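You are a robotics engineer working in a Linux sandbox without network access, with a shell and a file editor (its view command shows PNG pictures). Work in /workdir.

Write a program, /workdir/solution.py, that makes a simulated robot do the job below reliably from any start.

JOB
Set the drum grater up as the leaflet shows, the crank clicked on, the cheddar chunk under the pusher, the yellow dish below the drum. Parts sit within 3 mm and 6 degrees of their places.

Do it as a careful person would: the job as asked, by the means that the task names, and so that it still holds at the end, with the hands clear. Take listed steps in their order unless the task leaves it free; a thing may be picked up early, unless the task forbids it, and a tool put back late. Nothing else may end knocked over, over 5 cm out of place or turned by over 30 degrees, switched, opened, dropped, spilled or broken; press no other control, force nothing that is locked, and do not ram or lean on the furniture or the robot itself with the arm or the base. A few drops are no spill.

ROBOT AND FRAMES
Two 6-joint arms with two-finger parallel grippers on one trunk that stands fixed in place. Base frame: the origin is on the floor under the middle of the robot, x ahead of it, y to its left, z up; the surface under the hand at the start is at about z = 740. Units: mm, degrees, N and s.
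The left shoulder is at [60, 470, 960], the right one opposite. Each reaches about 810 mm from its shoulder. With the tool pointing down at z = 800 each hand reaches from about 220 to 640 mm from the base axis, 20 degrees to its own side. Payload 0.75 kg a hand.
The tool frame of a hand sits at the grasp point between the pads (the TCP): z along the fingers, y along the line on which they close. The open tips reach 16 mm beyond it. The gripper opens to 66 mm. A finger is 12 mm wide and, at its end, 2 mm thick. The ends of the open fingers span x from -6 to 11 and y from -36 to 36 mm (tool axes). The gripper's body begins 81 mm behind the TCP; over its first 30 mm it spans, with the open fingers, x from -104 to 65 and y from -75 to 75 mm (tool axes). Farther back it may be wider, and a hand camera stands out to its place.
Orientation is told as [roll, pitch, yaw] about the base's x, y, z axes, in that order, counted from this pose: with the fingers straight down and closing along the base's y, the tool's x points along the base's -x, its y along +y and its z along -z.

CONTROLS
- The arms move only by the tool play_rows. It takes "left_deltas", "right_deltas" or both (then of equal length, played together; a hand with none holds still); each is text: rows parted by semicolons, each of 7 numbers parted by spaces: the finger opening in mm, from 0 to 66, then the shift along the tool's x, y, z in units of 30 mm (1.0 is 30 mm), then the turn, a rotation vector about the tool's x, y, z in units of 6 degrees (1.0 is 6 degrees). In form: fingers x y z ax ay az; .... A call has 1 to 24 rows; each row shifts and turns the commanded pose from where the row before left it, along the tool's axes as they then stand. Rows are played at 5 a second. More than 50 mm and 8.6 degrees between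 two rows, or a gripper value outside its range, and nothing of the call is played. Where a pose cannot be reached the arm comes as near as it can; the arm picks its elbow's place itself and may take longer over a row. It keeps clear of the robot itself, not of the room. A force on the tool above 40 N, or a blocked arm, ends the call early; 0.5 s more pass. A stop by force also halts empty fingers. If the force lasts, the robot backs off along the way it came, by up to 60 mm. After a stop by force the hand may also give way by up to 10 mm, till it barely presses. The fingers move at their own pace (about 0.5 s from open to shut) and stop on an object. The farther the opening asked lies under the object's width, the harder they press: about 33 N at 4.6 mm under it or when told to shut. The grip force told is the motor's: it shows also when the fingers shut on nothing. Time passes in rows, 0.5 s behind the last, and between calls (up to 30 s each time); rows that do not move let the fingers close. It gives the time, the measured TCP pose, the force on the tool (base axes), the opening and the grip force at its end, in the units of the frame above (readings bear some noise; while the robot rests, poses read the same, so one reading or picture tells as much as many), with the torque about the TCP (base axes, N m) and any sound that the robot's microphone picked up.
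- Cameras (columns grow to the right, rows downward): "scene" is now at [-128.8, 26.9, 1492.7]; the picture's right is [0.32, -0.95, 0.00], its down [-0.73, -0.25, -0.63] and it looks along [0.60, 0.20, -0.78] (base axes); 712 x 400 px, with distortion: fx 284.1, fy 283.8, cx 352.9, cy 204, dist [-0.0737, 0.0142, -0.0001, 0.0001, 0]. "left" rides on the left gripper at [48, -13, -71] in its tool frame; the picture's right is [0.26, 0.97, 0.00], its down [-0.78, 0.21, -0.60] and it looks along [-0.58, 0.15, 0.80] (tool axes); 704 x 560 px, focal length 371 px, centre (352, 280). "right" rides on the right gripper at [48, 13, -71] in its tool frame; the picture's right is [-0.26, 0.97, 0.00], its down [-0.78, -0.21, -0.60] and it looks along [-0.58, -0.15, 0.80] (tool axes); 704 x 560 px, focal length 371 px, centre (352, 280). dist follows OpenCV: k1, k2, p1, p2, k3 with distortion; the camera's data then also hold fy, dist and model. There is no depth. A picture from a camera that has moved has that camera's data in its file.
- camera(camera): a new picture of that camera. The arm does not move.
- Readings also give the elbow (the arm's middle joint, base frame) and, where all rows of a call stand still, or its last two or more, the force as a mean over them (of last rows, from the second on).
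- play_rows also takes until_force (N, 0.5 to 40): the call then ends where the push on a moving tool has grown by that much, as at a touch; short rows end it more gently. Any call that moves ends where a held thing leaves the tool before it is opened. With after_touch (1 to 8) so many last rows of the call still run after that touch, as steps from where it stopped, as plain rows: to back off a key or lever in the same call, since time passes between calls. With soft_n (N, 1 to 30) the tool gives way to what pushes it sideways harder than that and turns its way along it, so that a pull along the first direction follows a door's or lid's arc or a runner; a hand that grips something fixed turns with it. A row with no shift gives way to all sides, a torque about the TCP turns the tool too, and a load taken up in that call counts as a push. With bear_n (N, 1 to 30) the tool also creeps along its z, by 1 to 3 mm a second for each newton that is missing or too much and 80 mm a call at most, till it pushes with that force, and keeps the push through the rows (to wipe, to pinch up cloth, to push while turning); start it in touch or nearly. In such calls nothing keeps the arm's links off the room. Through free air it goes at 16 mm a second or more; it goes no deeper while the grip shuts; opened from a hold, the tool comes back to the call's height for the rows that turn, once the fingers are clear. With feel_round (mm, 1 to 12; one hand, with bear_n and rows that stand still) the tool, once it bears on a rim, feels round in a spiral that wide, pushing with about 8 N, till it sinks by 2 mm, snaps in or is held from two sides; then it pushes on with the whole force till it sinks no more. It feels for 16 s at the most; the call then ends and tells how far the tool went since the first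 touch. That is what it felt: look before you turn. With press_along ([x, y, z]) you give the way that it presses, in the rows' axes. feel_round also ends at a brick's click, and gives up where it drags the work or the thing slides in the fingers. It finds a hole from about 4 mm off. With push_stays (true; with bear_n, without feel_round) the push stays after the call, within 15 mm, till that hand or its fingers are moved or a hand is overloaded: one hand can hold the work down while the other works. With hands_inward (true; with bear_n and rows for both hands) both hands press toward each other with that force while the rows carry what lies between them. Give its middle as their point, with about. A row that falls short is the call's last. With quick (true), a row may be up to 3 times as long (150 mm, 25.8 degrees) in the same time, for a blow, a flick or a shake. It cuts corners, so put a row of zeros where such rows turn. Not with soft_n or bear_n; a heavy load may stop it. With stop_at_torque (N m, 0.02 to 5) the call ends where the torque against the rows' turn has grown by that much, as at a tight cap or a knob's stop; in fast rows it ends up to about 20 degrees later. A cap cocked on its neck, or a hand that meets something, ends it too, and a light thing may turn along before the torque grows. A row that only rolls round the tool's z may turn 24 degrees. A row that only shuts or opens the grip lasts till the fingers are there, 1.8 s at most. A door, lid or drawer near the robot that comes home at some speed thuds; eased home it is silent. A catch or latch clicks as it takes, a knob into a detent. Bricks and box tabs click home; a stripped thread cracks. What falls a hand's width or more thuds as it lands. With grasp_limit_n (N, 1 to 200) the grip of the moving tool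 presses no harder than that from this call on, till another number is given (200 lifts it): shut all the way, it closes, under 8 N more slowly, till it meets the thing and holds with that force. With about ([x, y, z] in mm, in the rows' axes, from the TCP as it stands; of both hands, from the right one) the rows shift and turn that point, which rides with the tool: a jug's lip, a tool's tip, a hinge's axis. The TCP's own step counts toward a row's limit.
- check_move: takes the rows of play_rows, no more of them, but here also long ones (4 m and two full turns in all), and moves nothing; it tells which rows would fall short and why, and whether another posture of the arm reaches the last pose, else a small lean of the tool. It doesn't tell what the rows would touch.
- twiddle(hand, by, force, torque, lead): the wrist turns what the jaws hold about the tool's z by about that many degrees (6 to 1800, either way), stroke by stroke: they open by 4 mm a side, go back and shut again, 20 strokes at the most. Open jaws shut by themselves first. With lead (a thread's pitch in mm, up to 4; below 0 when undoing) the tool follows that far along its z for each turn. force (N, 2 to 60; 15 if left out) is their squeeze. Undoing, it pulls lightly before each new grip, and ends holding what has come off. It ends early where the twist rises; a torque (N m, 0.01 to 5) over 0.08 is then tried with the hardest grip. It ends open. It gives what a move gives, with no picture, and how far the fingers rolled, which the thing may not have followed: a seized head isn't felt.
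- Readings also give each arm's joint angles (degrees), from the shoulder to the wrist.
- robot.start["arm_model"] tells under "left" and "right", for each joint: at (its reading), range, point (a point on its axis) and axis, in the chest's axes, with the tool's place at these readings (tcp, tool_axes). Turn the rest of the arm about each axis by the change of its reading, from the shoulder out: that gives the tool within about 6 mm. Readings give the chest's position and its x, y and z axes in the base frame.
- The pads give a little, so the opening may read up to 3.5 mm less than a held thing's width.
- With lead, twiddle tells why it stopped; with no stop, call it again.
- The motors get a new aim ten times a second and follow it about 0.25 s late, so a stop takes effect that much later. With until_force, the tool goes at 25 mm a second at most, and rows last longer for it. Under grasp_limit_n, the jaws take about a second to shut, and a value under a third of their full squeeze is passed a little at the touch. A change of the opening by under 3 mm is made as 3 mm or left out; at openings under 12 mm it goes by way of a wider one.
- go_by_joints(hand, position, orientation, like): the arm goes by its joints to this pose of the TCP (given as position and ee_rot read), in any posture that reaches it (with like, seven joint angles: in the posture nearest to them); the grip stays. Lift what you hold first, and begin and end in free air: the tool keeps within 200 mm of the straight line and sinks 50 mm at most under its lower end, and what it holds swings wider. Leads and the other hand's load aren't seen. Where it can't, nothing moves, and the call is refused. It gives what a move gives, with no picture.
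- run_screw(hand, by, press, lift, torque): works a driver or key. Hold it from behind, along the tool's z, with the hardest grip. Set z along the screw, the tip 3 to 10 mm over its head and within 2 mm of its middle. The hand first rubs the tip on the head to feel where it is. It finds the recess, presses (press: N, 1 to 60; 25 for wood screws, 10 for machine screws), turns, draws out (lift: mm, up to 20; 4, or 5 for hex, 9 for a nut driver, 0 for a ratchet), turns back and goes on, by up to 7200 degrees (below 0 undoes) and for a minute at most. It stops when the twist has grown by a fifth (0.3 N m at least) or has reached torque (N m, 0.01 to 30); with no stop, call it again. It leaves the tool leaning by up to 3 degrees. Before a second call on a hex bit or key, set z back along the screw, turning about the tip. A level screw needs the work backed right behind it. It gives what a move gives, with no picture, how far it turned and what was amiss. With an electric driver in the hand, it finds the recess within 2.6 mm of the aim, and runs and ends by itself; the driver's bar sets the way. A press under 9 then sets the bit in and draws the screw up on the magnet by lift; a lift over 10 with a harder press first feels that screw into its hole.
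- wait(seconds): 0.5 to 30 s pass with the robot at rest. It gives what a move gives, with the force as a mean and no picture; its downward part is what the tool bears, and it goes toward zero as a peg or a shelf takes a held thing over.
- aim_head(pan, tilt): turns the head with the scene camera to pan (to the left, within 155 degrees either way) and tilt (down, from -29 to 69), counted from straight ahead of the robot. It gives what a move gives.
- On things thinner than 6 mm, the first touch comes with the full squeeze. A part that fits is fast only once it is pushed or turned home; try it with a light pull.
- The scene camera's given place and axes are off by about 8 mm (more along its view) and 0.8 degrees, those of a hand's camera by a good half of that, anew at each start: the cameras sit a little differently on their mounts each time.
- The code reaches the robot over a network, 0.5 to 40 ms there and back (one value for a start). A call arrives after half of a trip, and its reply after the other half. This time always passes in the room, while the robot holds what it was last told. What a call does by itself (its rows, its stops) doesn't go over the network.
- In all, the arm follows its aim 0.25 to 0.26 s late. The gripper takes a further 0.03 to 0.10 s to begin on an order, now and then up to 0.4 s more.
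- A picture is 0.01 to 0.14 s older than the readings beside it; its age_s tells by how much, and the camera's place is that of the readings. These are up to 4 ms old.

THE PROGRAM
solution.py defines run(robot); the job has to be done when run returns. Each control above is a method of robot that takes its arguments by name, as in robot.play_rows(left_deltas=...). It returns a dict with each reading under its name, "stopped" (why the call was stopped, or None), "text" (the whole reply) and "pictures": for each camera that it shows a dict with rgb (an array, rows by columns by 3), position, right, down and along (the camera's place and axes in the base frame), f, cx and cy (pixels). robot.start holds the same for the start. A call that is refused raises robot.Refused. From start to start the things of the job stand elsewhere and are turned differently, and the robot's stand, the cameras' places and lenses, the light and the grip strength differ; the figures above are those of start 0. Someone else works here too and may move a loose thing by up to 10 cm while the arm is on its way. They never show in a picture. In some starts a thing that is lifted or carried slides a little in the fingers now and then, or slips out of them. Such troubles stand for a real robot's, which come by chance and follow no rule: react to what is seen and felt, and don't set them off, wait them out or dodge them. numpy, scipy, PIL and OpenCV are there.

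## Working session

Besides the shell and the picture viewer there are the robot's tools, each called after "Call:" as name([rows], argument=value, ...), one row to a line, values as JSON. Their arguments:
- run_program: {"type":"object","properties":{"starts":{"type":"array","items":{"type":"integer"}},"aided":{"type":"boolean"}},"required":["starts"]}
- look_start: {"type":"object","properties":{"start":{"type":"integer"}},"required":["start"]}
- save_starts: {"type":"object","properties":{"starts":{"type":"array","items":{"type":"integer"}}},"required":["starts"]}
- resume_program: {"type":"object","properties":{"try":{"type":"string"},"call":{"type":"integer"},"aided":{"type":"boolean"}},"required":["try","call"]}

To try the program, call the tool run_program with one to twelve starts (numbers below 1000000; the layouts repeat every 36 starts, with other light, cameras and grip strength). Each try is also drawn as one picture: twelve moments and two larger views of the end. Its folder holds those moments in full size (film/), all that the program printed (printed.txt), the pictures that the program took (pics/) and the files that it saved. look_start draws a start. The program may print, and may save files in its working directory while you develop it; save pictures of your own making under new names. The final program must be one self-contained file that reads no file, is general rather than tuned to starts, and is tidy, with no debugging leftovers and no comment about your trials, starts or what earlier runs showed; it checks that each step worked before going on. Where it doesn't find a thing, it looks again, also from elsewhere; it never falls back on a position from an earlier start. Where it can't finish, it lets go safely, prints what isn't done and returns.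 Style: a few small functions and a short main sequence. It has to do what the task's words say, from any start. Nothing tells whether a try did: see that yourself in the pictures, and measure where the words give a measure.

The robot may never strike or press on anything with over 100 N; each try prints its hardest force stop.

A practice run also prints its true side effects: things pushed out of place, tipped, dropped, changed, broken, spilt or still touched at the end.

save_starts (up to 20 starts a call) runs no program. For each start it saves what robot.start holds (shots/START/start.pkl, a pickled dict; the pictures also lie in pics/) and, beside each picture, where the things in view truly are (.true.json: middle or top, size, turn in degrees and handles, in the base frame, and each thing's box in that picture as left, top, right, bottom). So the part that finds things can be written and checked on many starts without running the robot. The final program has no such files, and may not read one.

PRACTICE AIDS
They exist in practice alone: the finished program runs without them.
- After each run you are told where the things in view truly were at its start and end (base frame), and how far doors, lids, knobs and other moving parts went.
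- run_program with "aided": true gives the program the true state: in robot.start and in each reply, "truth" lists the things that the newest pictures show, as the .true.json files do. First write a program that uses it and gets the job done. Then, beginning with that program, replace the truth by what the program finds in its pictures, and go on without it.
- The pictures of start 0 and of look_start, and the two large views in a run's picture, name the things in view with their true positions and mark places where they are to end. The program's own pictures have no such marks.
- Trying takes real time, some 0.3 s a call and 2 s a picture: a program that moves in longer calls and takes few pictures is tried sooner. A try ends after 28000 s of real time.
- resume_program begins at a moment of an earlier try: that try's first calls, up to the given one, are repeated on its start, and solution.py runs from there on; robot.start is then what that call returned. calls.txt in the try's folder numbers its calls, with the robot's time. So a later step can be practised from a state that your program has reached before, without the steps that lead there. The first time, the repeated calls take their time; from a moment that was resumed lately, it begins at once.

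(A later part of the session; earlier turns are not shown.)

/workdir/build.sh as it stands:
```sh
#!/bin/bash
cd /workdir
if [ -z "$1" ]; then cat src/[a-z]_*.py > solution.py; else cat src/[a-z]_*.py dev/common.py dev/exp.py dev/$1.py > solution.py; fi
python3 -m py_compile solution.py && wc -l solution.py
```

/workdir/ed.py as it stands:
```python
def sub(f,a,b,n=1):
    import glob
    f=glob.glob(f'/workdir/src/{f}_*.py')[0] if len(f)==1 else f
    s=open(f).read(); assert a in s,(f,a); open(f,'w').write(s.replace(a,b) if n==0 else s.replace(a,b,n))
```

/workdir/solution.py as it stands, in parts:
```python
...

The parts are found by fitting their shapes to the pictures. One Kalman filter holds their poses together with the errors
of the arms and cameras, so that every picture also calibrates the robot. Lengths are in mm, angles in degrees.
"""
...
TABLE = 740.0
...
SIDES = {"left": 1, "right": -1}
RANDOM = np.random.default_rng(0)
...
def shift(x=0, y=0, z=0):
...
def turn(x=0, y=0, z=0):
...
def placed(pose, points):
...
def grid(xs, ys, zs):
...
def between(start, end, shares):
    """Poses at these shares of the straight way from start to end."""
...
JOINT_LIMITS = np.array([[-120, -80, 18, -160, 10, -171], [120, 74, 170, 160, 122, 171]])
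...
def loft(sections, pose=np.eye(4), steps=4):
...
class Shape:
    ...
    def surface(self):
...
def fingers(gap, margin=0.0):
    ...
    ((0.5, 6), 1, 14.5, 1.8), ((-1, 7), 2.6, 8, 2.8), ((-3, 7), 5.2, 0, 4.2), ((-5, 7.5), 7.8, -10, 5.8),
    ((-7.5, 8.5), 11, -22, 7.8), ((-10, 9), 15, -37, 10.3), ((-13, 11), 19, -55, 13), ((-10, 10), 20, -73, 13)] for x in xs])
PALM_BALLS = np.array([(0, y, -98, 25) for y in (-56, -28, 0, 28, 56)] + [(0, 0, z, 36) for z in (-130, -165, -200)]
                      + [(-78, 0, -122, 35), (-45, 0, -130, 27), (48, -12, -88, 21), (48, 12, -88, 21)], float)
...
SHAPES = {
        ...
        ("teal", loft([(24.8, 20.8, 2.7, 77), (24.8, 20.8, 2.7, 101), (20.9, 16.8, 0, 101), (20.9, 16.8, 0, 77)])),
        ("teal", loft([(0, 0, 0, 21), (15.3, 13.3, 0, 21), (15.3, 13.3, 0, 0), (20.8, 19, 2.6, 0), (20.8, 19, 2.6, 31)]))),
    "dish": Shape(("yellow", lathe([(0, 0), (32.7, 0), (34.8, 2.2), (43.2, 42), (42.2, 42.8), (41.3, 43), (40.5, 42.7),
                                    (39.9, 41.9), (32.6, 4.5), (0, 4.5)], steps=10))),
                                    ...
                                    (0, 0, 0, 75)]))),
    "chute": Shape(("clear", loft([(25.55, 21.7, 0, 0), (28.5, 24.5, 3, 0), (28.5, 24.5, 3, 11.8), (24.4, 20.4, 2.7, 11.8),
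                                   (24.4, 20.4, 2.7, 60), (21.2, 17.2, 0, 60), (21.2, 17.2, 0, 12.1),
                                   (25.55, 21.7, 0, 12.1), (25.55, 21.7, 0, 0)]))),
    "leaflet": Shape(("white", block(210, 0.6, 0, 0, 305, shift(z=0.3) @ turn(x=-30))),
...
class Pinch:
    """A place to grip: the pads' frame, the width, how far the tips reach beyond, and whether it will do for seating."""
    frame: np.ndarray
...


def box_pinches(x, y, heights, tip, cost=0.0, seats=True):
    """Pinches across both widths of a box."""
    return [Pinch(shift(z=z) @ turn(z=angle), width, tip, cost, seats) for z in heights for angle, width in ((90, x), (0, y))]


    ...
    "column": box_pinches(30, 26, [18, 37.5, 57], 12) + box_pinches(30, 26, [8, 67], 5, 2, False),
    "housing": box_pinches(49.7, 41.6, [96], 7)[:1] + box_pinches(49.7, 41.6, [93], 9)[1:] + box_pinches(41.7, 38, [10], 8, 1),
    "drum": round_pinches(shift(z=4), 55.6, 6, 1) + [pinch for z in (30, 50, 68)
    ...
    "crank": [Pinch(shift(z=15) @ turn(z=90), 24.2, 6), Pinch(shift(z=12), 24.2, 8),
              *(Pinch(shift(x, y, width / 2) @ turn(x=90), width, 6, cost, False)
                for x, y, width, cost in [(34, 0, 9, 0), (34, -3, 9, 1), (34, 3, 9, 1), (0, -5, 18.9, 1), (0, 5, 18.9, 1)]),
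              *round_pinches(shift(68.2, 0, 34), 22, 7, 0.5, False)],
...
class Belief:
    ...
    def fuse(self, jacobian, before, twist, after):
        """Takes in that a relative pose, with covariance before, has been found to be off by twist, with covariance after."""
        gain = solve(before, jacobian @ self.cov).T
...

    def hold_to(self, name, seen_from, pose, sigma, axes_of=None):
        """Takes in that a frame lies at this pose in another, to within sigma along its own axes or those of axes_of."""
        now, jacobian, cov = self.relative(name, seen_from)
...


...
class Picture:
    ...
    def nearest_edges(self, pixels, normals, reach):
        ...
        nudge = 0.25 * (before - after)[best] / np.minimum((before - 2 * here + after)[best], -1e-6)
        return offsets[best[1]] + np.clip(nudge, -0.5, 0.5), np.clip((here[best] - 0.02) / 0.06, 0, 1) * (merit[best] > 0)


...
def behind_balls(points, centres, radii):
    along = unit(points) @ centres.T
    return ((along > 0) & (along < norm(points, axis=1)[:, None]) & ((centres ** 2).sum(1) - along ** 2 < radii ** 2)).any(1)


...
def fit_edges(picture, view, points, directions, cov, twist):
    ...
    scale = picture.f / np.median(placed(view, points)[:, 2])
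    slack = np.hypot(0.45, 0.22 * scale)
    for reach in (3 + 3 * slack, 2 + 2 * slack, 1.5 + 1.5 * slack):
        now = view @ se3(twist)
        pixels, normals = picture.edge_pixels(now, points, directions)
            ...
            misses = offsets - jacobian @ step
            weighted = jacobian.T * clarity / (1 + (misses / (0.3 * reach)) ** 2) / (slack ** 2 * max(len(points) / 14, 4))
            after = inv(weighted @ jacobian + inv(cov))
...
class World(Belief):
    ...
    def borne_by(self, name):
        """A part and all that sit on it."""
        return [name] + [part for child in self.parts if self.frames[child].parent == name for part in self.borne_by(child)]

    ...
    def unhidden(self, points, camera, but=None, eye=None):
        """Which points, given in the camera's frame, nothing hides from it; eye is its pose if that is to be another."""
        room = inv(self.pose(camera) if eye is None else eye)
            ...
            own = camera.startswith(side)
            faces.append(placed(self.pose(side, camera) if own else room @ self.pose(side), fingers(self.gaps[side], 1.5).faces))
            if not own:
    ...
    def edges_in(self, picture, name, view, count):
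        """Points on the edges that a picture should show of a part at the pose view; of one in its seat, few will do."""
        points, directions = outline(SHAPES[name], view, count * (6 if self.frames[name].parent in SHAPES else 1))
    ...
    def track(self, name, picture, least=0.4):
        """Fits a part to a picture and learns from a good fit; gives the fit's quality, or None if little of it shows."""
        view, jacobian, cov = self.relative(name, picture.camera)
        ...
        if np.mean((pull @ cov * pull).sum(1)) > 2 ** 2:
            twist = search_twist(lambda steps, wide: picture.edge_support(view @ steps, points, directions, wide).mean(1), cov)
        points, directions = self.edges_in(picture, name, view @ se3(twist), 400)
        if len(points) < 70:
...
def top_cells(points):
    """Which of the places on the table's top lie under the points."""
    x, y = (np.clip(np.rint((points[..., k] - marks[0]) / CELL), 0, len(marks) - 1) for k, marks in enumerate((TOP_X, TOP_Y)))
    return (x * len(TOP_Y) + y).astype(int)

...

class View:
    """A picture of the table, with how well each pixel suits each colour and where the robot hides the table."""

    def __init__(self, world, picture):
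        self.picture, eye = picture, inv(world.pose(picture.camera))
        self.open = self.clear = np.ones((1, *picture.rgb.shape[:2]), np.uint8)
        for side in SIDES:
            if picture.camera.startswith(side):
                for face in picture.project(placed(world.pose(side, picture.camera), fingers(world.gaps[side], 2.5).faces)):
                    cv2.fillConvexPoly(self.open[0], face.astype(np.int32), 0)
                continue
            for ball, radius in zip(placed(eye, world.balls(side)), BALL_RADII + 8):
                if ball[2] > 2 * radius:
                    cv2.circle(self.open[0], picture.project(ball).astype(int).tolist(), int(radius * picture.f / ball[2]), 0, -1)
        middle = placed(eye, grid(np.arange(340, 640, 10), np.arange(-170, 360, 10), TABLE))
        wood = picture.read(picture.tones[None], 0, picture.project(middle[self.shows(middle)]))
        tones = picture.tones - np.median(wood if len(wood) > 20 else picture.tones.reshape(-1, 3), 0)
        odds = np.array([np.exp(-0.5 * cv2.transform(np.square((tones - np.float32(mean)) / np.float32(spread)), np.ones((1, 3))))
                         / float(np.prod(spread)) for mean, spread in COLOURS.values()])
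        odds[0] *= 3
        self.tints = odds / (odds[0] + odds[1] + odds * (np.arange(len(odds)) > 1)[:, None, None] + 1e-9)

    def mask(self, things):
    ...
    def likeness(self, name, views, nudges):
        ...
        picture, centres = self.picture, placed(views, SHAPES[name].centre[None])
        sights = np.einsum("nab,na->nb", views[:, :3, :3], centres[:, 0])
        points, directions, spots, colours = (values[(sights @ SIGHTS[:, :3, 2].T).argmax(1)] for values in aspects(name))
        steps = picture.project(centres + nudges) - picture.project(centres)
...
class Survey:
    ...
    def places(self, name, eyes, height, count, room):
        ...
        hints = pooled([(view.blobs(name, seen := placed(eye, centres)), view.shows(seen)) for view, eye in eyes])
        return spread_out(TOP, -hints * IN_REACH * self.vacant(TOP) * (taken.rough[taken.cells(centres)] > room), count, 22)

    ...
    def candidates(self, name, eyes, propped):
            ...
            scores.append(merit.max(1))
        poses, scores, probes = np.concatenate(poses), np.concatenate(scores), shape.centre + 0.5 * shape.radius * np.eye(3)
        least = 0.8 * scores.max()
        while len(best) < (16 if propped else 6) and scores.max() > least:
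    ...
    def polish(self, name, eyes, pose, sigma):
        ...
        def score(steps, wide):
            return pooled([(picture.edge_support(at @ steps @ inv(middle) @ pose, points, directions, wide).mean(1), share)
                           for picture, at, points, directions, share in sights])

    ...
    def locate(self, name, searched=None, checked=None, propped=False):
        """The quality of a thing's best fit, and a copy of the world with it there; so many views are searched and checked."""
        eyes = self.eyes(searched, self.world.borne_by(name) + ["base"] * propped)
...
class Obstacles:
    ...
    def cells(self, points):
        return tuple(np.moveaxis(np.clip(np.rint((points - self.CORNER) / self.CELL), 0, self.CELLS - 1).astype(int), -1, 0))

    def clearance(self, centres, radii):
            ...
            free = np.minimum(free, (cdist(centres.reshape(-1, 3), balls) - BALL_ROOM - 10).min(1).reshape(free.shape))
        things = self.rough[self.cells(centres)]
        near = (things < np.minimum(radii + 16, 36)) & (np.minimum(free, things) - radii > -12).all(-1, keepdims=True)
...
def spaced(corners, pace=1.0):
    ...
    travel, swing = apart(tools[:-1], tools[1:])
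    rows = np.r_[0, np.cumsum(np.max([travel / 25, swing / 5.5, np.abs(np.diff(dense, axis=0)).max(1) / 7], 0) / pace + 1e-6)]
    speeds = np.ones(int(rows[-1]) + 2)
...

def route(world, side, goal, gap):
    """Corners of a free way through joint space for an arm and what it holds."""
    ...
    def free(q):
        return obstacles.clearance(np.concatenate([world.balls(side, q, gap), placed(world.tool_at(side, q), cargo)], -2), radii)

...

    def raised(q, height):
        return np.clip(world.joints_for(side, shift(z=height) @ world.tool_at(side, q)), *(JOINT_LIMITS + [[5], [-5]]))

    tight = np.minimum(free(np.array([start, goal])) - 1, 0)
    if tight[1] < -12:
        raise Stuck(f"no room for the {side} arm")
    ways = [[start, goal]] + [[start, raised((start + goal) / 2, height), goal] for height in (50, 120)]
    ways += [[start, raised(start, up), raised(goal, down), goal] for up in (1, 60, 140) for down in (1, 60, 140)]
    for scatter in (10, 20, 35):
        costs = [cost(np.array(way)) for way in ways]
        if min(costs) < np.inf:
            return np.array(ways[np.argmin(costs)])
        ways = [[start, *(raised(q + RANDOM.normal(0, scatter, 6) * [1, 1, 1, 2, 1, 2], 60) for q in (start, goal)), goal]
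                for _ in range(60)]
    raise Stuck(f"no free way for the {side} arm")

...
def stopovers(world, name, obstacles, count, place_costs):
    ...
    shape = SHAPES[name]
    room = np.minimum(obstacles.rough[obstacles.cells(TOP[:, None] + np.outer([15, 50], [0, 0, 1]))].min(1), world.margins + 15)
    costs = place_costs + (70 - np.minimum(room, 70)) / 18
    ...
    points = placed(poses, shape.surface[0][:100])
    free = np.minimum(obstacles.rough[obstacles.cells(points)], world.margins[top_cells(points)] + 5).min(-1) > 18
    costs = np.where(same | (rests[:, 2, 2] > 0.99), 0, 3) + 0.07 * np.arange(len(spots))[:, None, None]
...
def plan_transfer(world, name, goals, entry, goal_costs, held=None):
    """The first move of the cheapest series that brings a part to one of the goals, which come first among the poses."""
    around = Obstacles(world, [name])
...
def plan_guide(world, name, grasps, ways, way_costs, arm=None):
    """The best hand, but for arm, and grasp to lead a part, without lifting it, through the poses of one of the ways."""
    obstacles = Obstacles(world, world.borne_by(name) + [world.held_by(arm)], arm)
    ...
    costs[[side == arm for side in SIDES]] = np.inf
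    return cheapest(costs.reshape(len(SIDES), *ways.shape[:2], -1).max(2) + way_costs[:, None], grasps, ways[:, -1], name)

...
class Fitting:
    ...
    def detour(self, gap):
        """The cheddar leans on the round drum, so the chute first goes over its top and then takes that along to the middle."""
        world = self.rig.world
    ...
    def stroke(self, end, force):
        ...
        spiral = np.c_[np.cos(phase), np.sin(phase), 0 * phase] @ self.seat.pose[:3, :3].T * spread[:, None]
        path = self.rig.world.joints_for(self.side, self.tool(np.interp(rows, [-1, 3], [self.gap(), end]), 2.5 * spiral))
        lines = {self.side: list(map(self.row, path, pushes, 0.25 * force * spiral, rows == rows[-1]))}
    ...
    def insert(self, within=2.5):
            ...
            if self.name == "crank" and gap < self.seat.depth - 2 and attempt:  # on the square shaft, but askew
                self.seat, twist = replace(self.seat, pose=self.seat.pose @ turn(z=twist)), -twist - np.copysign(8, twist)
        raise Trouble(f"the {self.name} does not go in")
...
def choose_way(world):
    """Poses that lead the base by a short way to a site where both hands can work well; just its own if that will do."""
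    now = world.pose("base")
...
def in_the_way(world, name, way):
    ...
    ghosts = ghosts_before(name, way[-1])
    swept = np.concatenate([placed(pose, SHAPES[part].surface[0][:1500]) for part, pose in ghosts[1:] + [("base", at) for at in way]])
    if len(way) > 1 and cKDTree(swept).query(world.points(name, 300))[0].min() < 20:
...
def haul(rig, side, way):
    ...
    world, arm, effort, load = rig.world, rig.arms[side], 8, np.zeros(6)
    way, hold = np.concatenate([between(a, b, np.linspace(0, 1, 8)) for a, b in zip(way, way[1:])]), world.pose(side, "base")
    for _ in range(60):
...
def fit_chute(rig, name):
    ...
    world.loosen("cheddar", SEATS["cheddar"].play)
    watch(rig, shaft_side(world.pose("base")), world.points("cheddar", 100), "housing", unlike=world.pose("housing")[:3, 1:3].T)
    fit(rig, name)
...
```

```bash
cd /workdir && cat > /tmp/tidy.py <<'EOF'
from ed import sub
sub('a','''The parts are found by fitting their shapes to the pictures. One Kalman filter holds their poses together with the errors
of the arms and cameras, so that every picture also calibrates the robot. Lengths are in mm, angles in degrees.''',
'''The parts are found by fitting their shapes to the pictures. One Kalman filter holds their poses together with the
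errors of the arms and cameras, so that every picture also calibrates the robot. Lengths are in mm, angles in degrees.''')
sub('b','''    ((-7.5, 8.5), 11, -22, 7.8), ((-10, 9), 15, -37, 10.3), ((-13, 11), 19, -55, 13), ((-10, 10), 20, -73, 13)] for x in xs])''',
'''    ((-7.5, 8.5), 11, -22, 7.8), ((-10, 9), 15, -37, 10.3), ((-13, 11), 19, -55, 13), ((-10, 10), 20, -73, 13)]
    for x in xs])''')
sub('c','''        ("teal", loft([(0, 0, 0, 21), (15.3, 13.3, 0, 21), (15.3, 13.3, 0, 0), (20.8, 19, 2.6, 0), (20.8, 19, 2.6, 31)]))),''',
'''        ("teal", loft([(0, 0, 0, 21), (15.3, 13.3, 0, 21), (15.3, 13.3, 0, 0), (20.8, 19, 2.6, 0),
                       (20.8, 19, 2.6, 31)]))),''')
sub('c','''    "chute": Shape(("clear", loft([(25.55, 21.7, 0, 0), (28.5, 24.5, 3, 0), (28.5, 24.5, 3, 11.8), (24.4, 20.4, 2.7, 11.8),
                                   (24.4, 20.4, 2.7, 60), (21.2, 17.2, 0, 60), (21.2, 17.2, 0, 12.1),
                                   (25.55, 21.7, 0, 12.1), (25.55, 21.7, 0, 0)]))),''',
'''    "chute": Shape(("clear", loft([(25.55, 21.7, 0, 0), (28.5, 24.5, 3, 0), (28.5, 24.5, 3, 11.8),
                                   (24.4, 20.4, 2.7, 11.8), (24.4, 20.4, 2.7, 60), (21.2, 17.2, 0, 60),
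                                   (21.2, 17.2, 0, 12.1), (25.55, 21.7, 0, 12.1), (25.55, 21.7, 0, 0)]))),''')
sub('c','''"""A place to grip: the pads' frame, the width, how far the tips reach beyond, and whether it will do for seating."""''',
'''"""A place to grip: the pads' frame, the width, how far the tips reach beyond, and whether it suits seating."""''')
sub('c','''    return [Pinch(shift(z=z) @ turn(z=angle), width, tip, cost, seats) for z in heights for angle, width in ((90, x), (0, y))]''',
'''    return [Pinch(shift(z=z) @ turn(z=angle), width, tip, cost, seats)
            for z in heights for angle, width in ((90, x), (0, y))]''')
sub('c','''    "housing": box_pinches(49.7, 41.6, [96], 7)[:1] + box_pinches(49.7, 41.6, [93], 9)[1:] + box_pinches(41.7, 38, [10], 8, 1),''',
'''    "housing": [Pinch(shift(z=96) @ turn(z=90), 49.7, 7), Pinch(shift(z=93), 41.6, 9),
                *box_pinches(41.7, 38, [10], 8, 1)],''')
sub('c','''              *(Pinch(shift(x, y, width / 2) @ turn(x=90), width, 6, cost, False)
                for x, y, width, cost in [(34, 0, 9, 0), (34, -3, 9, 1), (34, 3, 9, 1), (0, -5, 18.9, 1), (0, 5, 18.9, 1)]),''',
'''              *(Pinch(shift(x, y, width / 2) @ turn(x=90), width, 6, cost, False) for x, y, width, cost in
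                [(34, 0, 9, 0), (34, -3, 9, 1), (34, 3, 9, 1), (0, -5, 18.9, 1), (0, 5, 18.9, 1)]),''')
sub('d','''"""Takes in that a relative pose, with covariance before, has been found to be off by twist, with covariance after."""''',
'''"""Takes in that a relative pose, with covariance before, is off by twist, with covariance after."""''')
sub('d','''"""Takes in that a frame lies at this pose in another, to within sigma along its own axes or those of axes_of."""''',
'''"""Takes in that a frame lies at this pose in another, to within sigma along its axes or those of axes_of."""''')
sub('e','''        return offsets[best[1]] + np.clip(nudge, -0.5, 0.5), np.clip((here[best] - 0.02) / 0.06, 0, 1) * (merit[best] > 0)''',
'''        clarity = np.clip((here[best] - 0.02) / 0.06, 0, 1) * (merit[best] > 0)
        return offsets[best[1]] + np.clip(nudge, -0.5, 0.5), clarity''')
sub('e','''    return ((along > 0) & (along < norm(points, axis=1)[:, None]) & ((centres ** 2).sum(1) - along ** 2 < radii ** 2)).any(1)''',
'''    crossed = (centres ** 2).sum(1) - along ** 2 < radii ** 2
    return (crossed & (along > 0) & (along < norm(points, axis=1)[:, None])).any(1)''')
sub('e','''    slack = np.hypot(0.45, 0.22 * scale)
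''','''    slack = np.hypot(0.45, 0.22 * scale)
    variance = slack ** 2 * max(len(points) / 14, 4)
''')
sub('e','''(1 + (misses / (0.3 * reach)) ** 2) / (slack ** 2 * max(len(points) / 14, 4))''','''(1 + (misses / (0.3 * reach)) ** 2) / variance''')
sub('f','''        return [name] + [part for child in self.parts if self.frames[child].parent == name for part in self.borne_by(child)]''',
'''        return sum((self.borne_by(child) for child in self.parts if self.frames[child].parent == name), [name])''')
sub('f','''"""Which points, given in the camera's frame, nothing hides from it; eye is its pose if that is to be another."""''',
'''"""Which points, given in the camera's frame, nothing hides from it, where it is or at the pose eye."""''')
sub('f','''            faces.append(placed(self.pose(side, camera) if own else room @ self.pose(side), fingers(self.gaps[side], 1.5).faces))''',
'''            hand = self.pose(side, camera) if own else room @ self.pose(side)
            faces.append(placed(hand, fingers(self.gaps[side], 1.5).faces))''')
sub('f','''"""Points on the edges that a picture should show of a part at the pose view; of one in its seat, few will do."""''',
'''"""Points on the edges that a picture should show of a part at the pose view; denser on one in its seat."""''')
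sub('f','''"""Fits a part to a picture and learns from a good fit; gives the fit's quality, or None if little of it shows."""''',
'''"""Fits a part to a picture and learns from a good fit; gives its quality, or None if the part hardly shows."""''')
sub('f','''            twist = search_twist(lambda steps, wide: picture.edge_support(view @ steps, points, directions, wide).mean(1), cov)''',
'''            twist = search_twist(
                lambda steps, wide: picture.edge_support(view @ steps, points, directions, wide).mean(1), cov)''')
sub('g','''    x, y = (np.clip(np.rint((points[..., k] - marks[0]) / CELL), 0, len(marks) - 1) for k, marks in enumerate((TOP_X, TOP_Y)))
    return (x * len(TOP_Y) + y).astype(int)''',
'''    cells = np.clip(np.rint((points - TOP[0])[..., :2] / CELL), 0, [len(TOP_X) - 1, len(TOP_Y) - 1])
    return cells.astype(int) @ [len(TOP_Y), 1]''')
sub('g','''        self.picture, eye = picture, inv(world.pose(picture.camera))
        self.open = self.clear = np.ones((1, *picture.rgb.shape[:2]), np.uint8)
        for side in SIDES:
            if picture.camera.startswith(side):
                for face in picture.project(placed(world.pose(side, picture.camera), fingers(world.gaps[side], 2.5).faces)):
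                    cv2.fillConvexPoly(self.open[0], face.astype(np.int32), 0)
                continue
            for ball, radius in zip(placed(eye, world.balls(side)), BALL_RADII + 8):
                if ball[2] > 2 * radius:
                    cv2.circle(self.open[0], picture.project(ball).astype(int).tolist(), int(radius * picture.f / ball[2]), 0, -1)
        middle = placed(eye, grid(np.arange(340, 640, 10), np.arange(-170, 360, 10), TABLE))
        wood = picture.read(picture.tones[None], 0, picture.project(middle[self.shows(middle)]))
        tones = picture.tones - np.median(wood if len(wood) > 20 else picture.tones.reshape(-1, 3), 0)
        odds = np.array([np.exp(-0.5 * cv2.transform(np.square((tones - np.float32(mean)) / np.float32(spread)), np.ones((1, 3))))
                         / float(np.prod(spread)) for mean, spread in COLOURS.values()])
        odds[0] *= 3
        self.tints = odds / (odds[0] + odds[1] + odds * (np.arange(len(odds)) > 1)[:, None, None] + 1e-9)
''','''        self.picture = picture
        self.open = self.clear = past_robot(world, picture)[None]
        middle = placed(inv(world.pose(picture.camera)), grid(np.arange(340, 640, 10), np.arange(-170, 360, 10), TABLE))
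        wood = picture.read(picture.tones[None], 0, picture.project(middle[self.shows(middle)]))
        self.tints = tints_of(picture.tones - np.median(wood if len(wood) > 20 else picture.tones.reshape(-1, 3), 0))
''')
sub('g','''class View:
''','''def past_robot(world, picture):
    """Which pixels show neither the fingers nor an arm."""
    free, eye = np.ones(picture.rgb.shape[:2], np.uint8), inv(world.pose(picture.camera))
    for side in SIDES:
        if picture.camera.startswith(side):
            for face in placed(world.pose(side, picture.camera), fingers(world.gaps[side], 2.5).faces):
                cv2.fillConvexPoly(free, picture.project(face).astype(np.int32), 0)
            continue
        for ball, radius in zip(placed(eye, world.balls(side)), BALL_RADII + 8):
            if ball[2] > 2 * radius:
                cv2.circle(free, picture.project(ball).astype(int).tolist(), int(radius * picture.f / ball[2]), 0, -1)
    return free


def tints_of(tones):
    """For each colour, how likely each pixel is to have that rather than the table's or any other."""
    odds = []
    for mean, spread in np.float32(list(COLOURS.values())):
        odds.append(np.exp(-0.5 * cv2.transform(np.square((tones - mean) / spread), np.ones((1, 3)))) / spread.prod())
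    odds = np.array([3 * odds[0], *odds[1:]])
    return odds / (odds[0] + odds[1] + odds * (np.arange(len(odds)) > 1)[:, None, None] + 1e-9)


class View:
''')
sub('g','''        sights = np.einsum("nab,na->nb", views[:, :3, :3], centres[:, 0])
        points, directions, spots, colours = (values[(sights @ SIGHTS[:, :3, 2].T).argmax(1)] for values in aspects(name))''',
'''        sights = (np.einsum("nab,na->nb", views[:, :3, :3], centres[:, 0]) @ SIGHTS[:, :3, 2].T).argmax(1)
        points, directions, spots, colours = (values[sights] for values in aspects(name))''')
sub('g','''        return spread_out(TOP, -hints * IN_REACH * self.vacant(TOP) * (taken.rough[taken.cells(centres)] > room), count, 22)''',
'''        return spread_out(TOP, -hints * IN_REACH * self.vacant(TOP) * (taken.distance(centres) > room), count, 22)''')
sub('g','''        poses, scores, probes = np.concatenate(poses), np.concatenate(scores), shape.centre + 0.5 * shape.radius * np.eye(3)
        least = 0.8 * scores.max()''',
'''        poses, scores = np.concatenate(poses), np.concatenate(scores)
        least, probes = 0.8 * scores.max(), shape.centre + 0.5 * shape.radius * np.eye(3)''')
sub('g','''            return pooled([(picture.edge_support(at @ steps @ inv(middle) @ pose, points, directions, wide).mean(1), share)
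                           for picture, at, points, directions, share in sights])''',
'''            poses = steps @ inv(middle) @ pose
            return pooled([(picture.edge_support(at @ poses, points, directions, wide).mean(1), share)
                           for picture, at, points, directions, share in sights])''')
sub('g','''"""The quality of a thing's best fit, and a copy of the world with it there; so many views are searched and checked."""''',
'''"""The quality of a thing's best fit and a copy of the world with it; so many views are searched and checked."""''')
sub('h','''        return tuple(np.moveaxis(np.clip(np.rint((points - self.CORNER) / self.CELL), 0, self.CELLS - 1).astype(int), -1, 0))
''','''        cells = np.clip(np.rint((points - self.CORNER) / self.CELL), 0, self.CELLS - 1).astype(int)
        return tuple(np.moveaxis(cells, -1, 0))

    def distance(self, points):
        """Roughly how far each point is from the nearest thing."""
        return self.rough[self.cells(points)]
''')
sub('h','''things = self.rough[self.cells(centres)]''','''things = self.distance(centres)''')
sub('h','''    rows = np.r_[0, np.cumsum(np.max([travel / 25, swing / 5.5, np.abs(np.diff(dense, axis=0)).max(1) / 7], 0) / pace + 1e-6)]''',
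'''    lengths = np.max([travel / 25, swing / 5.5, np.abs(np.diff(dense, axis=0)).max(1) / 7], 0)
    rows = np.r_[0, np.cumsum(lengths / pace + 1e-6)]''')
sub('h','''def route(world, side, goal, gap):''','''def detours(world, side, start, goal):
    """Batches of ways between two postures, given by their corners: first plain ones, then ever more scattered ones."""
    def raised(q, height):
        return np.clip(world.joints_for(side, shift(z=height) @ world.tool_at(side, q)), *(JOINT_LIMITS + [[5], [-5]]))

    yield ([[start, goal]] + [[start, raised((start + goal) / 2, height), goal] for height in (50, 120)]
           + [[start, raised(start, up), raised(goal, down), goal] for up in (1, 60, 140) for down in (1, 60, 140)])
    for scatter in np.outer([10, 20], [1, 1, 1, 2, 1, 2]):
        yield [[start, *(raised(RANDOM.normal(q, scatter), 60) for q in (start, goal)), goal] for _ in range(60)]


def route(world, side, goal, gap):''')
sub('h','''        return obstacles.clearance(np.concatenate([world.balls(side, q, gap), placed(world.tool_at(side, q), cargo)], -2), radii)''',
'''        centres = np.concatenate([world.balls(side, q, gap), placed(world.tool_at(side, q), cargo)], -2)
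        return obstacles.clearance(centres, radii)''')
sub('h','''    def raised(q, height):
        return np.clip(world.joints_for(side, shift(z=height) @ world.tool_at(side, q)), *(JOINT_LIMITS + [[5], [-5]]))

    tight =''','''    tight =''')
sub('h','''    ways = [[start, goal]] + [[start, raised((start + goal) / 2, height), goal] for height in (50, 120)]
    ways += [[start, raised(start, up), raised(goal, down), goal] for up in (1, 60, 140) for down in (1, 60, 140)]
    for scatter in (10, 20, 35):
        costs''','''    for ways in detours(world, side, start, goal):
        costs''')
sub('h','''        ways = [[start, *(raised(q + RANDOM.normal(0, scatter, 6) * [1, 1, 1, 2, 1, 2], 60) for q in (start, goal)), goal]
                for _ in range(60)]
''','')
sub('h','''    room = np.minimum(obstacles.rough[obstacles.cells(TOP[:, None] + np.outer([15, 50], [0, 0, 1]))].min(1), world.margins + 15)''',
'''    room = np.minimum(obstacles.distance(TOP[:, None] + np.outer([15, 50], [0, 0, 1])).min(1), world.margins + 15)''')
sub('h','''obstacles.rough[obstacles.cells(points)]''','''obstacles.distance(points)''')
sub('h','''"""The first move of the cheapest series that brings a part to one of the goals, which come first among the poses."""''',
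'''"""The first move of the cheapest series that brings a part to a goal; the goals come first among the poses."""''')
sub('h','''"""The best hand, but for arm, and grasp to lead a part, without lifting it, through the poses of one of the ways."""''',
'''"""The best hand, but for arm, and grasp to lead a part, without lifting it, along one of the ways."""''')
sub('h','''    return cheapest(costs.reshape(len(SIDES), *ways.shape[:2], -1).max(2) + way_costs[:, None], grasps, ways[:, -1], name)''',
'''    costs = costs.reshape(len(SIDES), *ways.shape[:2], -1).max(2) + way_costs[:, None]
    return cheapest(costs, grasps, ways[:, -1], name)''')
sub('k','''"""The cheddar leans on the round drum, so the chute first goes over its top and then takes that along to the middle."""''',
'''"""The cheddar leans on the round drum, so the chute first goes over its top, then takes that to the middle."""''')
sub('k','''        path = self.rig.world.joints_for(self.side, self.tool(np.interp(rows, [-1, 3], [self.gap(), end]), 2.5 * spiral))''',
'''        tools = self.tool(np.interp(rows, [-1, 3], [self.gap(), end]), 2.5 * spiral)
        path = self.rig.world.joints_for(self.side, tools)''')
sub('k','''                self.seat, twist = replace(self.seat, pose=self.seat.pose @ turn(z=twist)), -twist - np.copysign(8, twist)''',
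'''                self.seat = replace(self.seat, pose=self.seat.pose @ turn(z=twist))
                twist = -twist - np.copysign(8, twist)''')
sub('l','''"""Poses that lead the base by a short way to a site where both hands can work well; just its own if that will do."""''',
'''"""Poses that lead the base by a short way to a site where both hands work well; just its own if that will do."""''')
sub('l','''    swept = np.concatenate([placed(pose, SHAPES[part].surface[0][:1500]) for part, pose in ghosts[1:] + [("base", at) for at in way]])''',
'''    passing = ghosts[1:] + [("base", pose) for pose in way]
    swept = np.concatenate([placed(pose, SHAPES[part].surface[0][:1500]) for part, pose in passing])''')
sub('l','''    way, hold = np.concatenate([between(a, b, np.linspace(0, 1, 8)) for a, b in zip(way, way[1:])]), world.pose(side, "base")''',
'''    way = np.concatenate([between(a, b, np.linspace(0, 1, 8)) for a, b in zip(way, way[1:])])
    hold = world.pose(side, "base")''')
sub('m','''    watch(rig, shaft_side(world.pose("base")), world.points("cheddar", 100), "housing", unlike=world.pose("housing")[:3, 1:3].T)''',
'''    side = shaft_side(world.pose("base"))
    watch(rig, side, world.points("cheddar", 100), "housing", unlike=world.pose("housing")[:3, 1:3].T)''')
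EOF
PYTHONPATH=. python3 /tmp/tidy.py && ./build.sh && python3 lint.py; grep -n "rough" src/*.py; awk 'length>120{print FILENAME":"FNR":"length": "$0}' src/*.py; python3 -m pycodestyle --version 2>/dev/null; python3 -m pyflakes --version 2>/dev/null; grep -n -B3 '^# ---' solution.py | grep -v '^--$' | cut -c1-60 | head -60
```

```text
2287 solution.py
long route 27
unused run 2282
lines 2288 >120: 1 >128: []
comments: [" mean and spread of a picture's tones, counted from those of the table", 'p < self.seat.depth - 2 and attempt:  # on the square shaft, but askew']
src/f_world.py:38:        """Goes through earlier pictures with the arms set as they then were."""
src/h_plan.py:27:        self.rough = self.CELL * distance_transform_edt(empty)
src/h_plan.py:36:        return self.rough[self.cells(points)]
src/h_plan.py:81:    """Corners of a free way through joint space for an arm and what it holds."""
src/m_steps.py:141:121:     """Sets aside a part that may keep the hands from taking the named one or bringing it to its seat; gives its name."""
30-    """No plan was found for a step."""
31-
32-
33:# -------------------------------------------------------
91-    return norm(twist[..., :3], axis=-1), norm(twist[...,
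92-
93-
94:# -------------------------------------------------------
152-    return q + torques(q, [0, 0, 1], [-10, 0, -130]) * [
153-
154-
155:# ------------------------------------------------------
250-                           placed(links[..., 1, :, :], n
251-
252-
253:# ------------------------------------------------------
412-    return np.array(rests)
413-
414-
415:# ------------------------------------------------------
505-        self.fuse(jacobian, before, log6(inv(now) @ pose
506-
507-
508:# ------------------------------------------------------
659-    return twist, after, np.mean(np.sqrt(clarity) * (np.
660-
661-
662:# ------------------------------------------------------
902-        return quality
903-
904-
905:# ------------------------------------------------------
1210-        return [name for name in SEARCH_ORDER if name n
1211-
1212-
1213:# -----------------------------------------------------
1509-    return cheapest(costs, grasps, ways[:, -1], name)
1510-
1511-
1512:# -----------------------------------------------------
1618-        self.play({side: [arm.row(arm.goal) for _ in ra
1619-
1620-
1621:# -----------------------------------------------------
1661-    raise Trouble(f"cannot find the {' and the '.join(m
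1662-
1663-
1664:# -----------------------------------------------------
1925-    world.hold_to(name, host, world.nearest_seat(name).
1926-
1927-
1928:# -----------------------------------------------------
2075-    raise Trouble("cannot bring the base to a good site
2076-
2077-
2078:# -----------------------------------------------------
2246-    raise Trouble("the steps do not come to an end")
2247-
2248-
2249:# -----------------------------------------------------
```

```bash
cd /workdir && cat dry.py | head -80; cat sv.py | head -40; nproc
```

```text
# offline dry run: python3 dry.py layouts...
from lib import *
import traceback
W=pickle.load(open('/workdir/W.pkl','rb'))
def mkworld(s):
    d=W[s]; w=World(); w.set_arms(dict(PARK),{h:66 for h in SIDES})
    for n,p in d['parts'].items(): w.add_part(n,p,[.3]*6)
    w.fixtures,w.margins=d['fixtures'],d['margins']
    if not len(d['leaflets']): w.fixtures=np.r_[w.fixtures,placed(shift({24:660,33:755}[s],20,740)@turn(z=-90),SHAPES['leaflet'].surface[0][::2])]
    return w
class Fake(Rig):
    def __init__(s,w): s.world=w; s.grasps={}; s.clicked=False; s.last_pinch=[]; s.arms={h:Arm(w.joints[h]) for h in SIDES}; s.newest=None; s.calls=0; s.rows=0
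    def play(s,rows,**o):
        s.calls+=1; s.rows+=len(next(iter(rows.values())))
        s.world.set_arms({h:s.arms[h].goal for h in rows},{h:(s.arms[h].opening or s.grasps[h].width) for h in rows}); s.clicked|=len(rows)==2
    def picture(s,c,shot=None):
        import types; s.calls+=1; s.newest=types.SimpleNamespace(joints=s.world.joints,gaps=s.world.gaps)
World.track=lambda *a,**k: .9
World.read_turn=lambda *a: 99
G=sys.modules['lib'].__dict__; LOG=[]
def wrap(n,f):
    g=G[n]
    def h(*a,**k):
        try: r=g(*a,**k)
        except Trouble as e: LOG.append(f'!{n}' if n in('fetch','drag','turn_drum','hold_drum') else ''); raise
        LOG.append(f(r,*a,**k)); return r
    G[n]=h
def sock(M): return f"{(M@shift(40))[0,3]:.0f},{(M@shift(40))[1,3]:.0f},{np.degrees(np.arctan2(M[1,0],M[0,0])):.0f}"
wrap('pick',lambda r,rig,n,h,g: n[:3]+h[0].upper()); wrap('set_aside',lambda *a:'>'); wrap('drag',lambda r,rig,w:f"DRAG({sock(rig.world.pose('base'))})"); wrap('turn_drum',lambda *a:'TURN'); wrap('fetch',lambda *a:''); wrap('hold_drum',lambda *a:'')
if __name__=='__main__':
  for s in map(int,sys.argv[1:]):
    LOG.clear(); rig=Fake(mkworld(s)); t=time.time(); s0=sock(rig.world.pose('base'))
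    try: prepare(rig); LOG.append('|'); assemble(rig); res='ok'
    except Trouble as e: res=f'FAIL {e} @'+'/'.join(f.name for f in traceback.extract_tb(e.__traceback__)[1:] if f.name!='h')
    print(s,s0,res,' '.join(filter(None,LOG)).replace(' >','>'),f'calls {rig.calls} {time.time()-t:.0f}s',flush=True)
from lib import *
_loc=Survey.locate; Q={}
def loc(s,name,*a,**k):
    r=_loc(s,name,*a,**k); Q[name[:3]+('*' if k.get('propped') else '')]=round(float(r[0]),2); return r
Survey.locate=loc
if __name__=='__main__':
  for r in sys.argv[1:]:
    w,pics,th,L=survey(r); Q.clear()
    S=Survey(w,pics,20); t=time.time(); miss=S.find_parts(); dt=time.time()-t
    B=w.pose('base')@inv(truthpose(th['grater base'])); err={}
    for n,t in th.items():
        if n in NAMES and n!='grater base':
            name=NAMES[n]; c=placed(B@truthpose(t),SHAPES[name].centre[None])[0]
            if name in w.parts: err[name[:3]]=round(float(norm(placed(w.pose(name),SHAPES[name].centre[None])[0]-c)))
    print(r,miss,f'{dt:.0f}s','err',max(err.values()),' '.join(f'{k}{v}' for k,v in Q.items()),len(S.leaflets),flush=True)
2
```

```bash
cd /workdir && cat > /tmp/t2.py <<'EOF'
from ed import sub
sub('m','''"""Sets aside a part that may keep the hands from taking the named one or bringing it to its seat; gives its name."""''',
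'''"""Sets aside a part that may keep the hands from taking the named one or seating it; gives its name."""''')
sub('h','''        room, low = free(path), np.clip(TABLE + 150 - world.tool_at(side, path)[:, 2, 3], 0, 40) * (load is None)
        least = np.interp(np.arange(len(path)), [3, 8], [tight[0], 0])
        if (room < np.minimum(least, np.interp(np.arange(len(path))[::-1], [3, 8], [tight[1], 0]))).any():
            return np.inf
        return len(room) + (np.maximum(25 - room, 0) ** 2 + low).sum() / 30
''','''        room, low = free(path), np.clip(TABLE + 150 - world.tool_at(side, path)[:, 2, 3], 0, 40) * (load is None)
        near_start = np.interp(np.arange(len(path)), [3, 8], [1, 0])
        blocked = (room < np.minimum(tight[0] * near_start, tight[1] * near_start[::-1])).any()
        return np.inf if blocked else len(room) + (np.maximum(25 - room, 0) ** 2 + low).sum() / 30
''')
EOF
PYTHONPATH=. python3 /tmp/t2.py && ./build.sh && python3 lint.py; sed -n 66,108p src/h_plan.py; (OMP_NUM_THREADS=1 python3 dry.py 0 1 2 12 18 19 > d0.txt 2>&1 &  OMP_NUM_THREADS=1 python3 sv.py 031 > d1.txt 2>&1; wait); cat d0.txt d1.txt; ls runs | tail -8
```

```text
2286 solution.py
long route 26
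unused run 2281
lines 2287 >120: 0 >128: []
comments: [" mean and spread of a picture's tones, counted from those of the table", 'p < self.seat.depth - 2 and attempt:  # on the square shaft, but askew']
    return np.column_stack([np.interp(marks, rows, joint) for joint in dense.T])


def detours(world, side, start, goal):
    """Batches of ways between two postures, given by their corners: first plain ones, then ever more scattered ones."""
    def raised(q, height):
        return np.clip(world.joints_for(side, shift(z=height) @ world.tool_at(side, q)), *(JOINT_LIMITS + [[5], [-5]]))

    yield ([[start, goal]] + [[start, raised((start + goal) / 2, height), goal] for height in (50, 120)]
           + [[start, raised(start, up), raised(goal, down), goal] for up in (1, 60, 140) for down in (1, 60, 140)])
    for scatter in np.outer([10, 20], [1, 1, 1, 2, 1, 2]):
        yield [[start, *(raised(RANDOM.normal(q, scatter), 60) for q in (start, goal)), goal] for _ in range(60)]


def route(world, side, goal, gap):
    """Corners of a free way through joint space for an arm and what it holds."""
    start, load = world.joints[side], world.held_by(side)
    obstacles = Obstacles(world, [load], other(side))
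    cargo = np.zeros((0, 3)) if load is None else placed(world.pose(load, side), SHAPES[load].surface[0][:80])
    radii = np.r_[BALL_ROOM, np.full(len(cargo), 5)]

    def free(q):
        centres = np.concatenate([world.balls(side, q, gap), placed(world.tool_at(side, q), cargo)], -2)
        return obstacles.clearance(centres, radii)

    def cost(corners):
        path = spaced(corners, 0.6)
        room, low = free(path), np.clip(TABLE + 150 - world.tool_at(side, path)[:, 2, 3], 0, 40) * (load is None)
        near_start = np.interp(np.arange(len(path)), [3, 8], [1, 0])
        blocked = (room < np.minimum(tight[0] * near_start, tight[1] * near_start[::-1])).any()
        return np.inf if blocked else len(room) + (np.maximum(25 - room, 0) ** 2 + low).sum() / 30

    tight = np.minimum(free(np.array([start, goal])) - 1, 0)
    if tight[1] < -12:
        raise Stuck(f"no room for the {side} arm")
    for ways in detours(world, side, start, goal):
        costs = [cost(np.array(way)) for way in ways]
        if min(costs) < np.inf:
            return np.array(ways[np.argmin(costs)])
    raise Stuck(f"no free way for the {side} arm")


def viewpoint(world, side, points, distance, unlike=(), sweep=()):
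0 545,31,99 ok | colL houL druL druR craR craL cheR chuR chuL pusR disL disR calls 312 20s
1 553,-62,-84 ok | colR houL druL druL craR craL craR cheR chuR pusR disL calls 292 16s
2 527,181,94 ok craR> cheL> DRAG(531,52,90) | colL houL druL druR craR craL craL cheL chuL pusL disL disR calls 366 27s
12 529,89,-107 ok | colL houL druL druL craR craR TURN TURN TURN TURN cheL chuR chuL pusR disL calls 343 17s
18 464,8,-88 ok | colL houL druL druR druL craR craR craR cheR chuL pusR disL calls 307 25s
19 485,30,-90 ok | colL houL druL druL craR craR craR cheL chuL pusR disL calls 291 20s
031 [] 42s err 2 lea0.64 bas0.7 hou0.69 dis0.67 dru0.62 che0.63 pus0.55 col0.75 cra0.66 chu0.64 dru*0.63 pus*0.55 2
033_start172
034_start147
034_start148
034_start153
034_start159
034_start171
034_start177
034_start179
```

```bash
cd /workdir && cat dev/main.py dev/common.py | head -80; ./build.sh main
```

```text
def dev(robot): main_run(robot)
# ===== DEV =====
import pickle, time, traceback, sys
np.set_printoptions(precision=2,suppress=True,linewidth=200)
NAMES={'grater base':'base','grater housing':'housing','shredding drum':'drum','grater column':'column','cheddar chunk':'cheddar','food pusher':'pusher','feed chute':'chute','yellow dish':'dish','grater crank':'crank'}
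def truthpose(t):
    n=NAMES[t['name']]; c=np.array(t['centre'])
    if n=='crank': return shift(*c)@turn(z=t['yaw'])@turn(x=t['tilt'])@shift(-33.5,0,-23)
    return shift(c[0],c[1],740)@turn(z=t['yaw'])
LOG=dict(calls=[],pics=[],tracks=[],marks=[],truth={})
def snap(w): return dict({k:(v.copy() if hasattr(v,'copy') else v) for k,v in w.__dict__.items() if k not in('frames','fixtures','margins')},margins=w.margins,frames={n:(f.parent,f.slot,f.rest.copy(),f.error.copy()) for n,f in w.frames.items()})
def unsnap(w,s):
    w.__dict__.update({k:(v.copy() if hasattr(v,'copy') else v) for k,v in s.items()}); w.frames={n:Frame(*f) for n,f in s['frames'].items()}; return w
class Spy:
    def __init__(s,robot): s.r=robot; s.start=robot.start; s.Refused=robot.Refused; s.n=0; s.note(robot.start)
    def note(s,r):
        for t in r.get('truth') or []: LOG['truth'][t['name']]=t
    def __getattr__(s,name):
        def call(**kw):
            s.n+=1; r=getattr(s.r,name)(**kw); s.note(r)
            LOG['calls'].append((s.n,name,kw,{k:v for k,v in r.items() if k!='pictures'}))
            if r.get('pictures'): s.shot={c:{k:v for k,v in p.items() if k!='rgb'} for c,p in r['pictures'].items()}
            return r
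        return call
_picture=Rig.picture
def picture(self,camera,shot=None):
    p=_picture(self,camera,shot); p.n=self.robot.n if shot is None else 0
    LOG['pics'].append(dict(n=p.n,camera=camera,shot=self.robot.shot[camera] if shot is None else {k:v for k,v in shot.items() if k!='rgb'},world=snap(self.world))); p.k=len(LOG['pics'])-1
    return p
Rig.picture=picture
_track=World.track
def track(self,name,pic,*a,**k):
    q=_track(self,name,pic,*a,**k); LOG['tracks'].append((pic.k,name,q,self.pose(name,pic.camera))); return q
World.track=track
def mark(rig,label):
    LOG['marks'].append(dict(label=label,n=rig.robot.n,world=snap(rig.world),fixtures=rig.world.fixtures.astype(np.float32),arms={h:dict(a.__dict__) for h,a in rig.arms.items()},grasps={h:vars(g) for h,g in rig.grasps.items()},clicked=rig.clicked))
    hush(f"[{rig.robot.n} t={rig.reply['t']:.0f}] == {label}")
def restore(rig,run,label):
    import glob
    m=[m for m in pickle.load(open(glob.glob(f'/workdir/runs/{run}*')[-1]+'/log.pkl','rb'))['marks'] if m['label']==label or m['n']==label][-1]
    unsnap(rig.world,m['world']); rig.world.fixtures=m['fixtures'].astype(float); rig.grasps={h:Grasp(**g) for h,g in m['grasps'].items()}; rig.clicked=m['clicked']
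    for h in SIDES: rig.arms[h].__dict__.update(m['arms'][h])
    rig.robot.n=m['n']
main_run=run
def run(robot):
    spy=Spy(robot); t=time.process_time()
    try: dev(spy)
    except Exception: traceback.print_exc(file=sys.stdout)
    finally: LOG['cpu']=time.process_time()-t; pickle.dump(LOG,open('log.pkl','wb'))
def resume(robot,run,label):
    rig=Rig(robot); restore(rig,run,label); return rig
2383 solution.py
```

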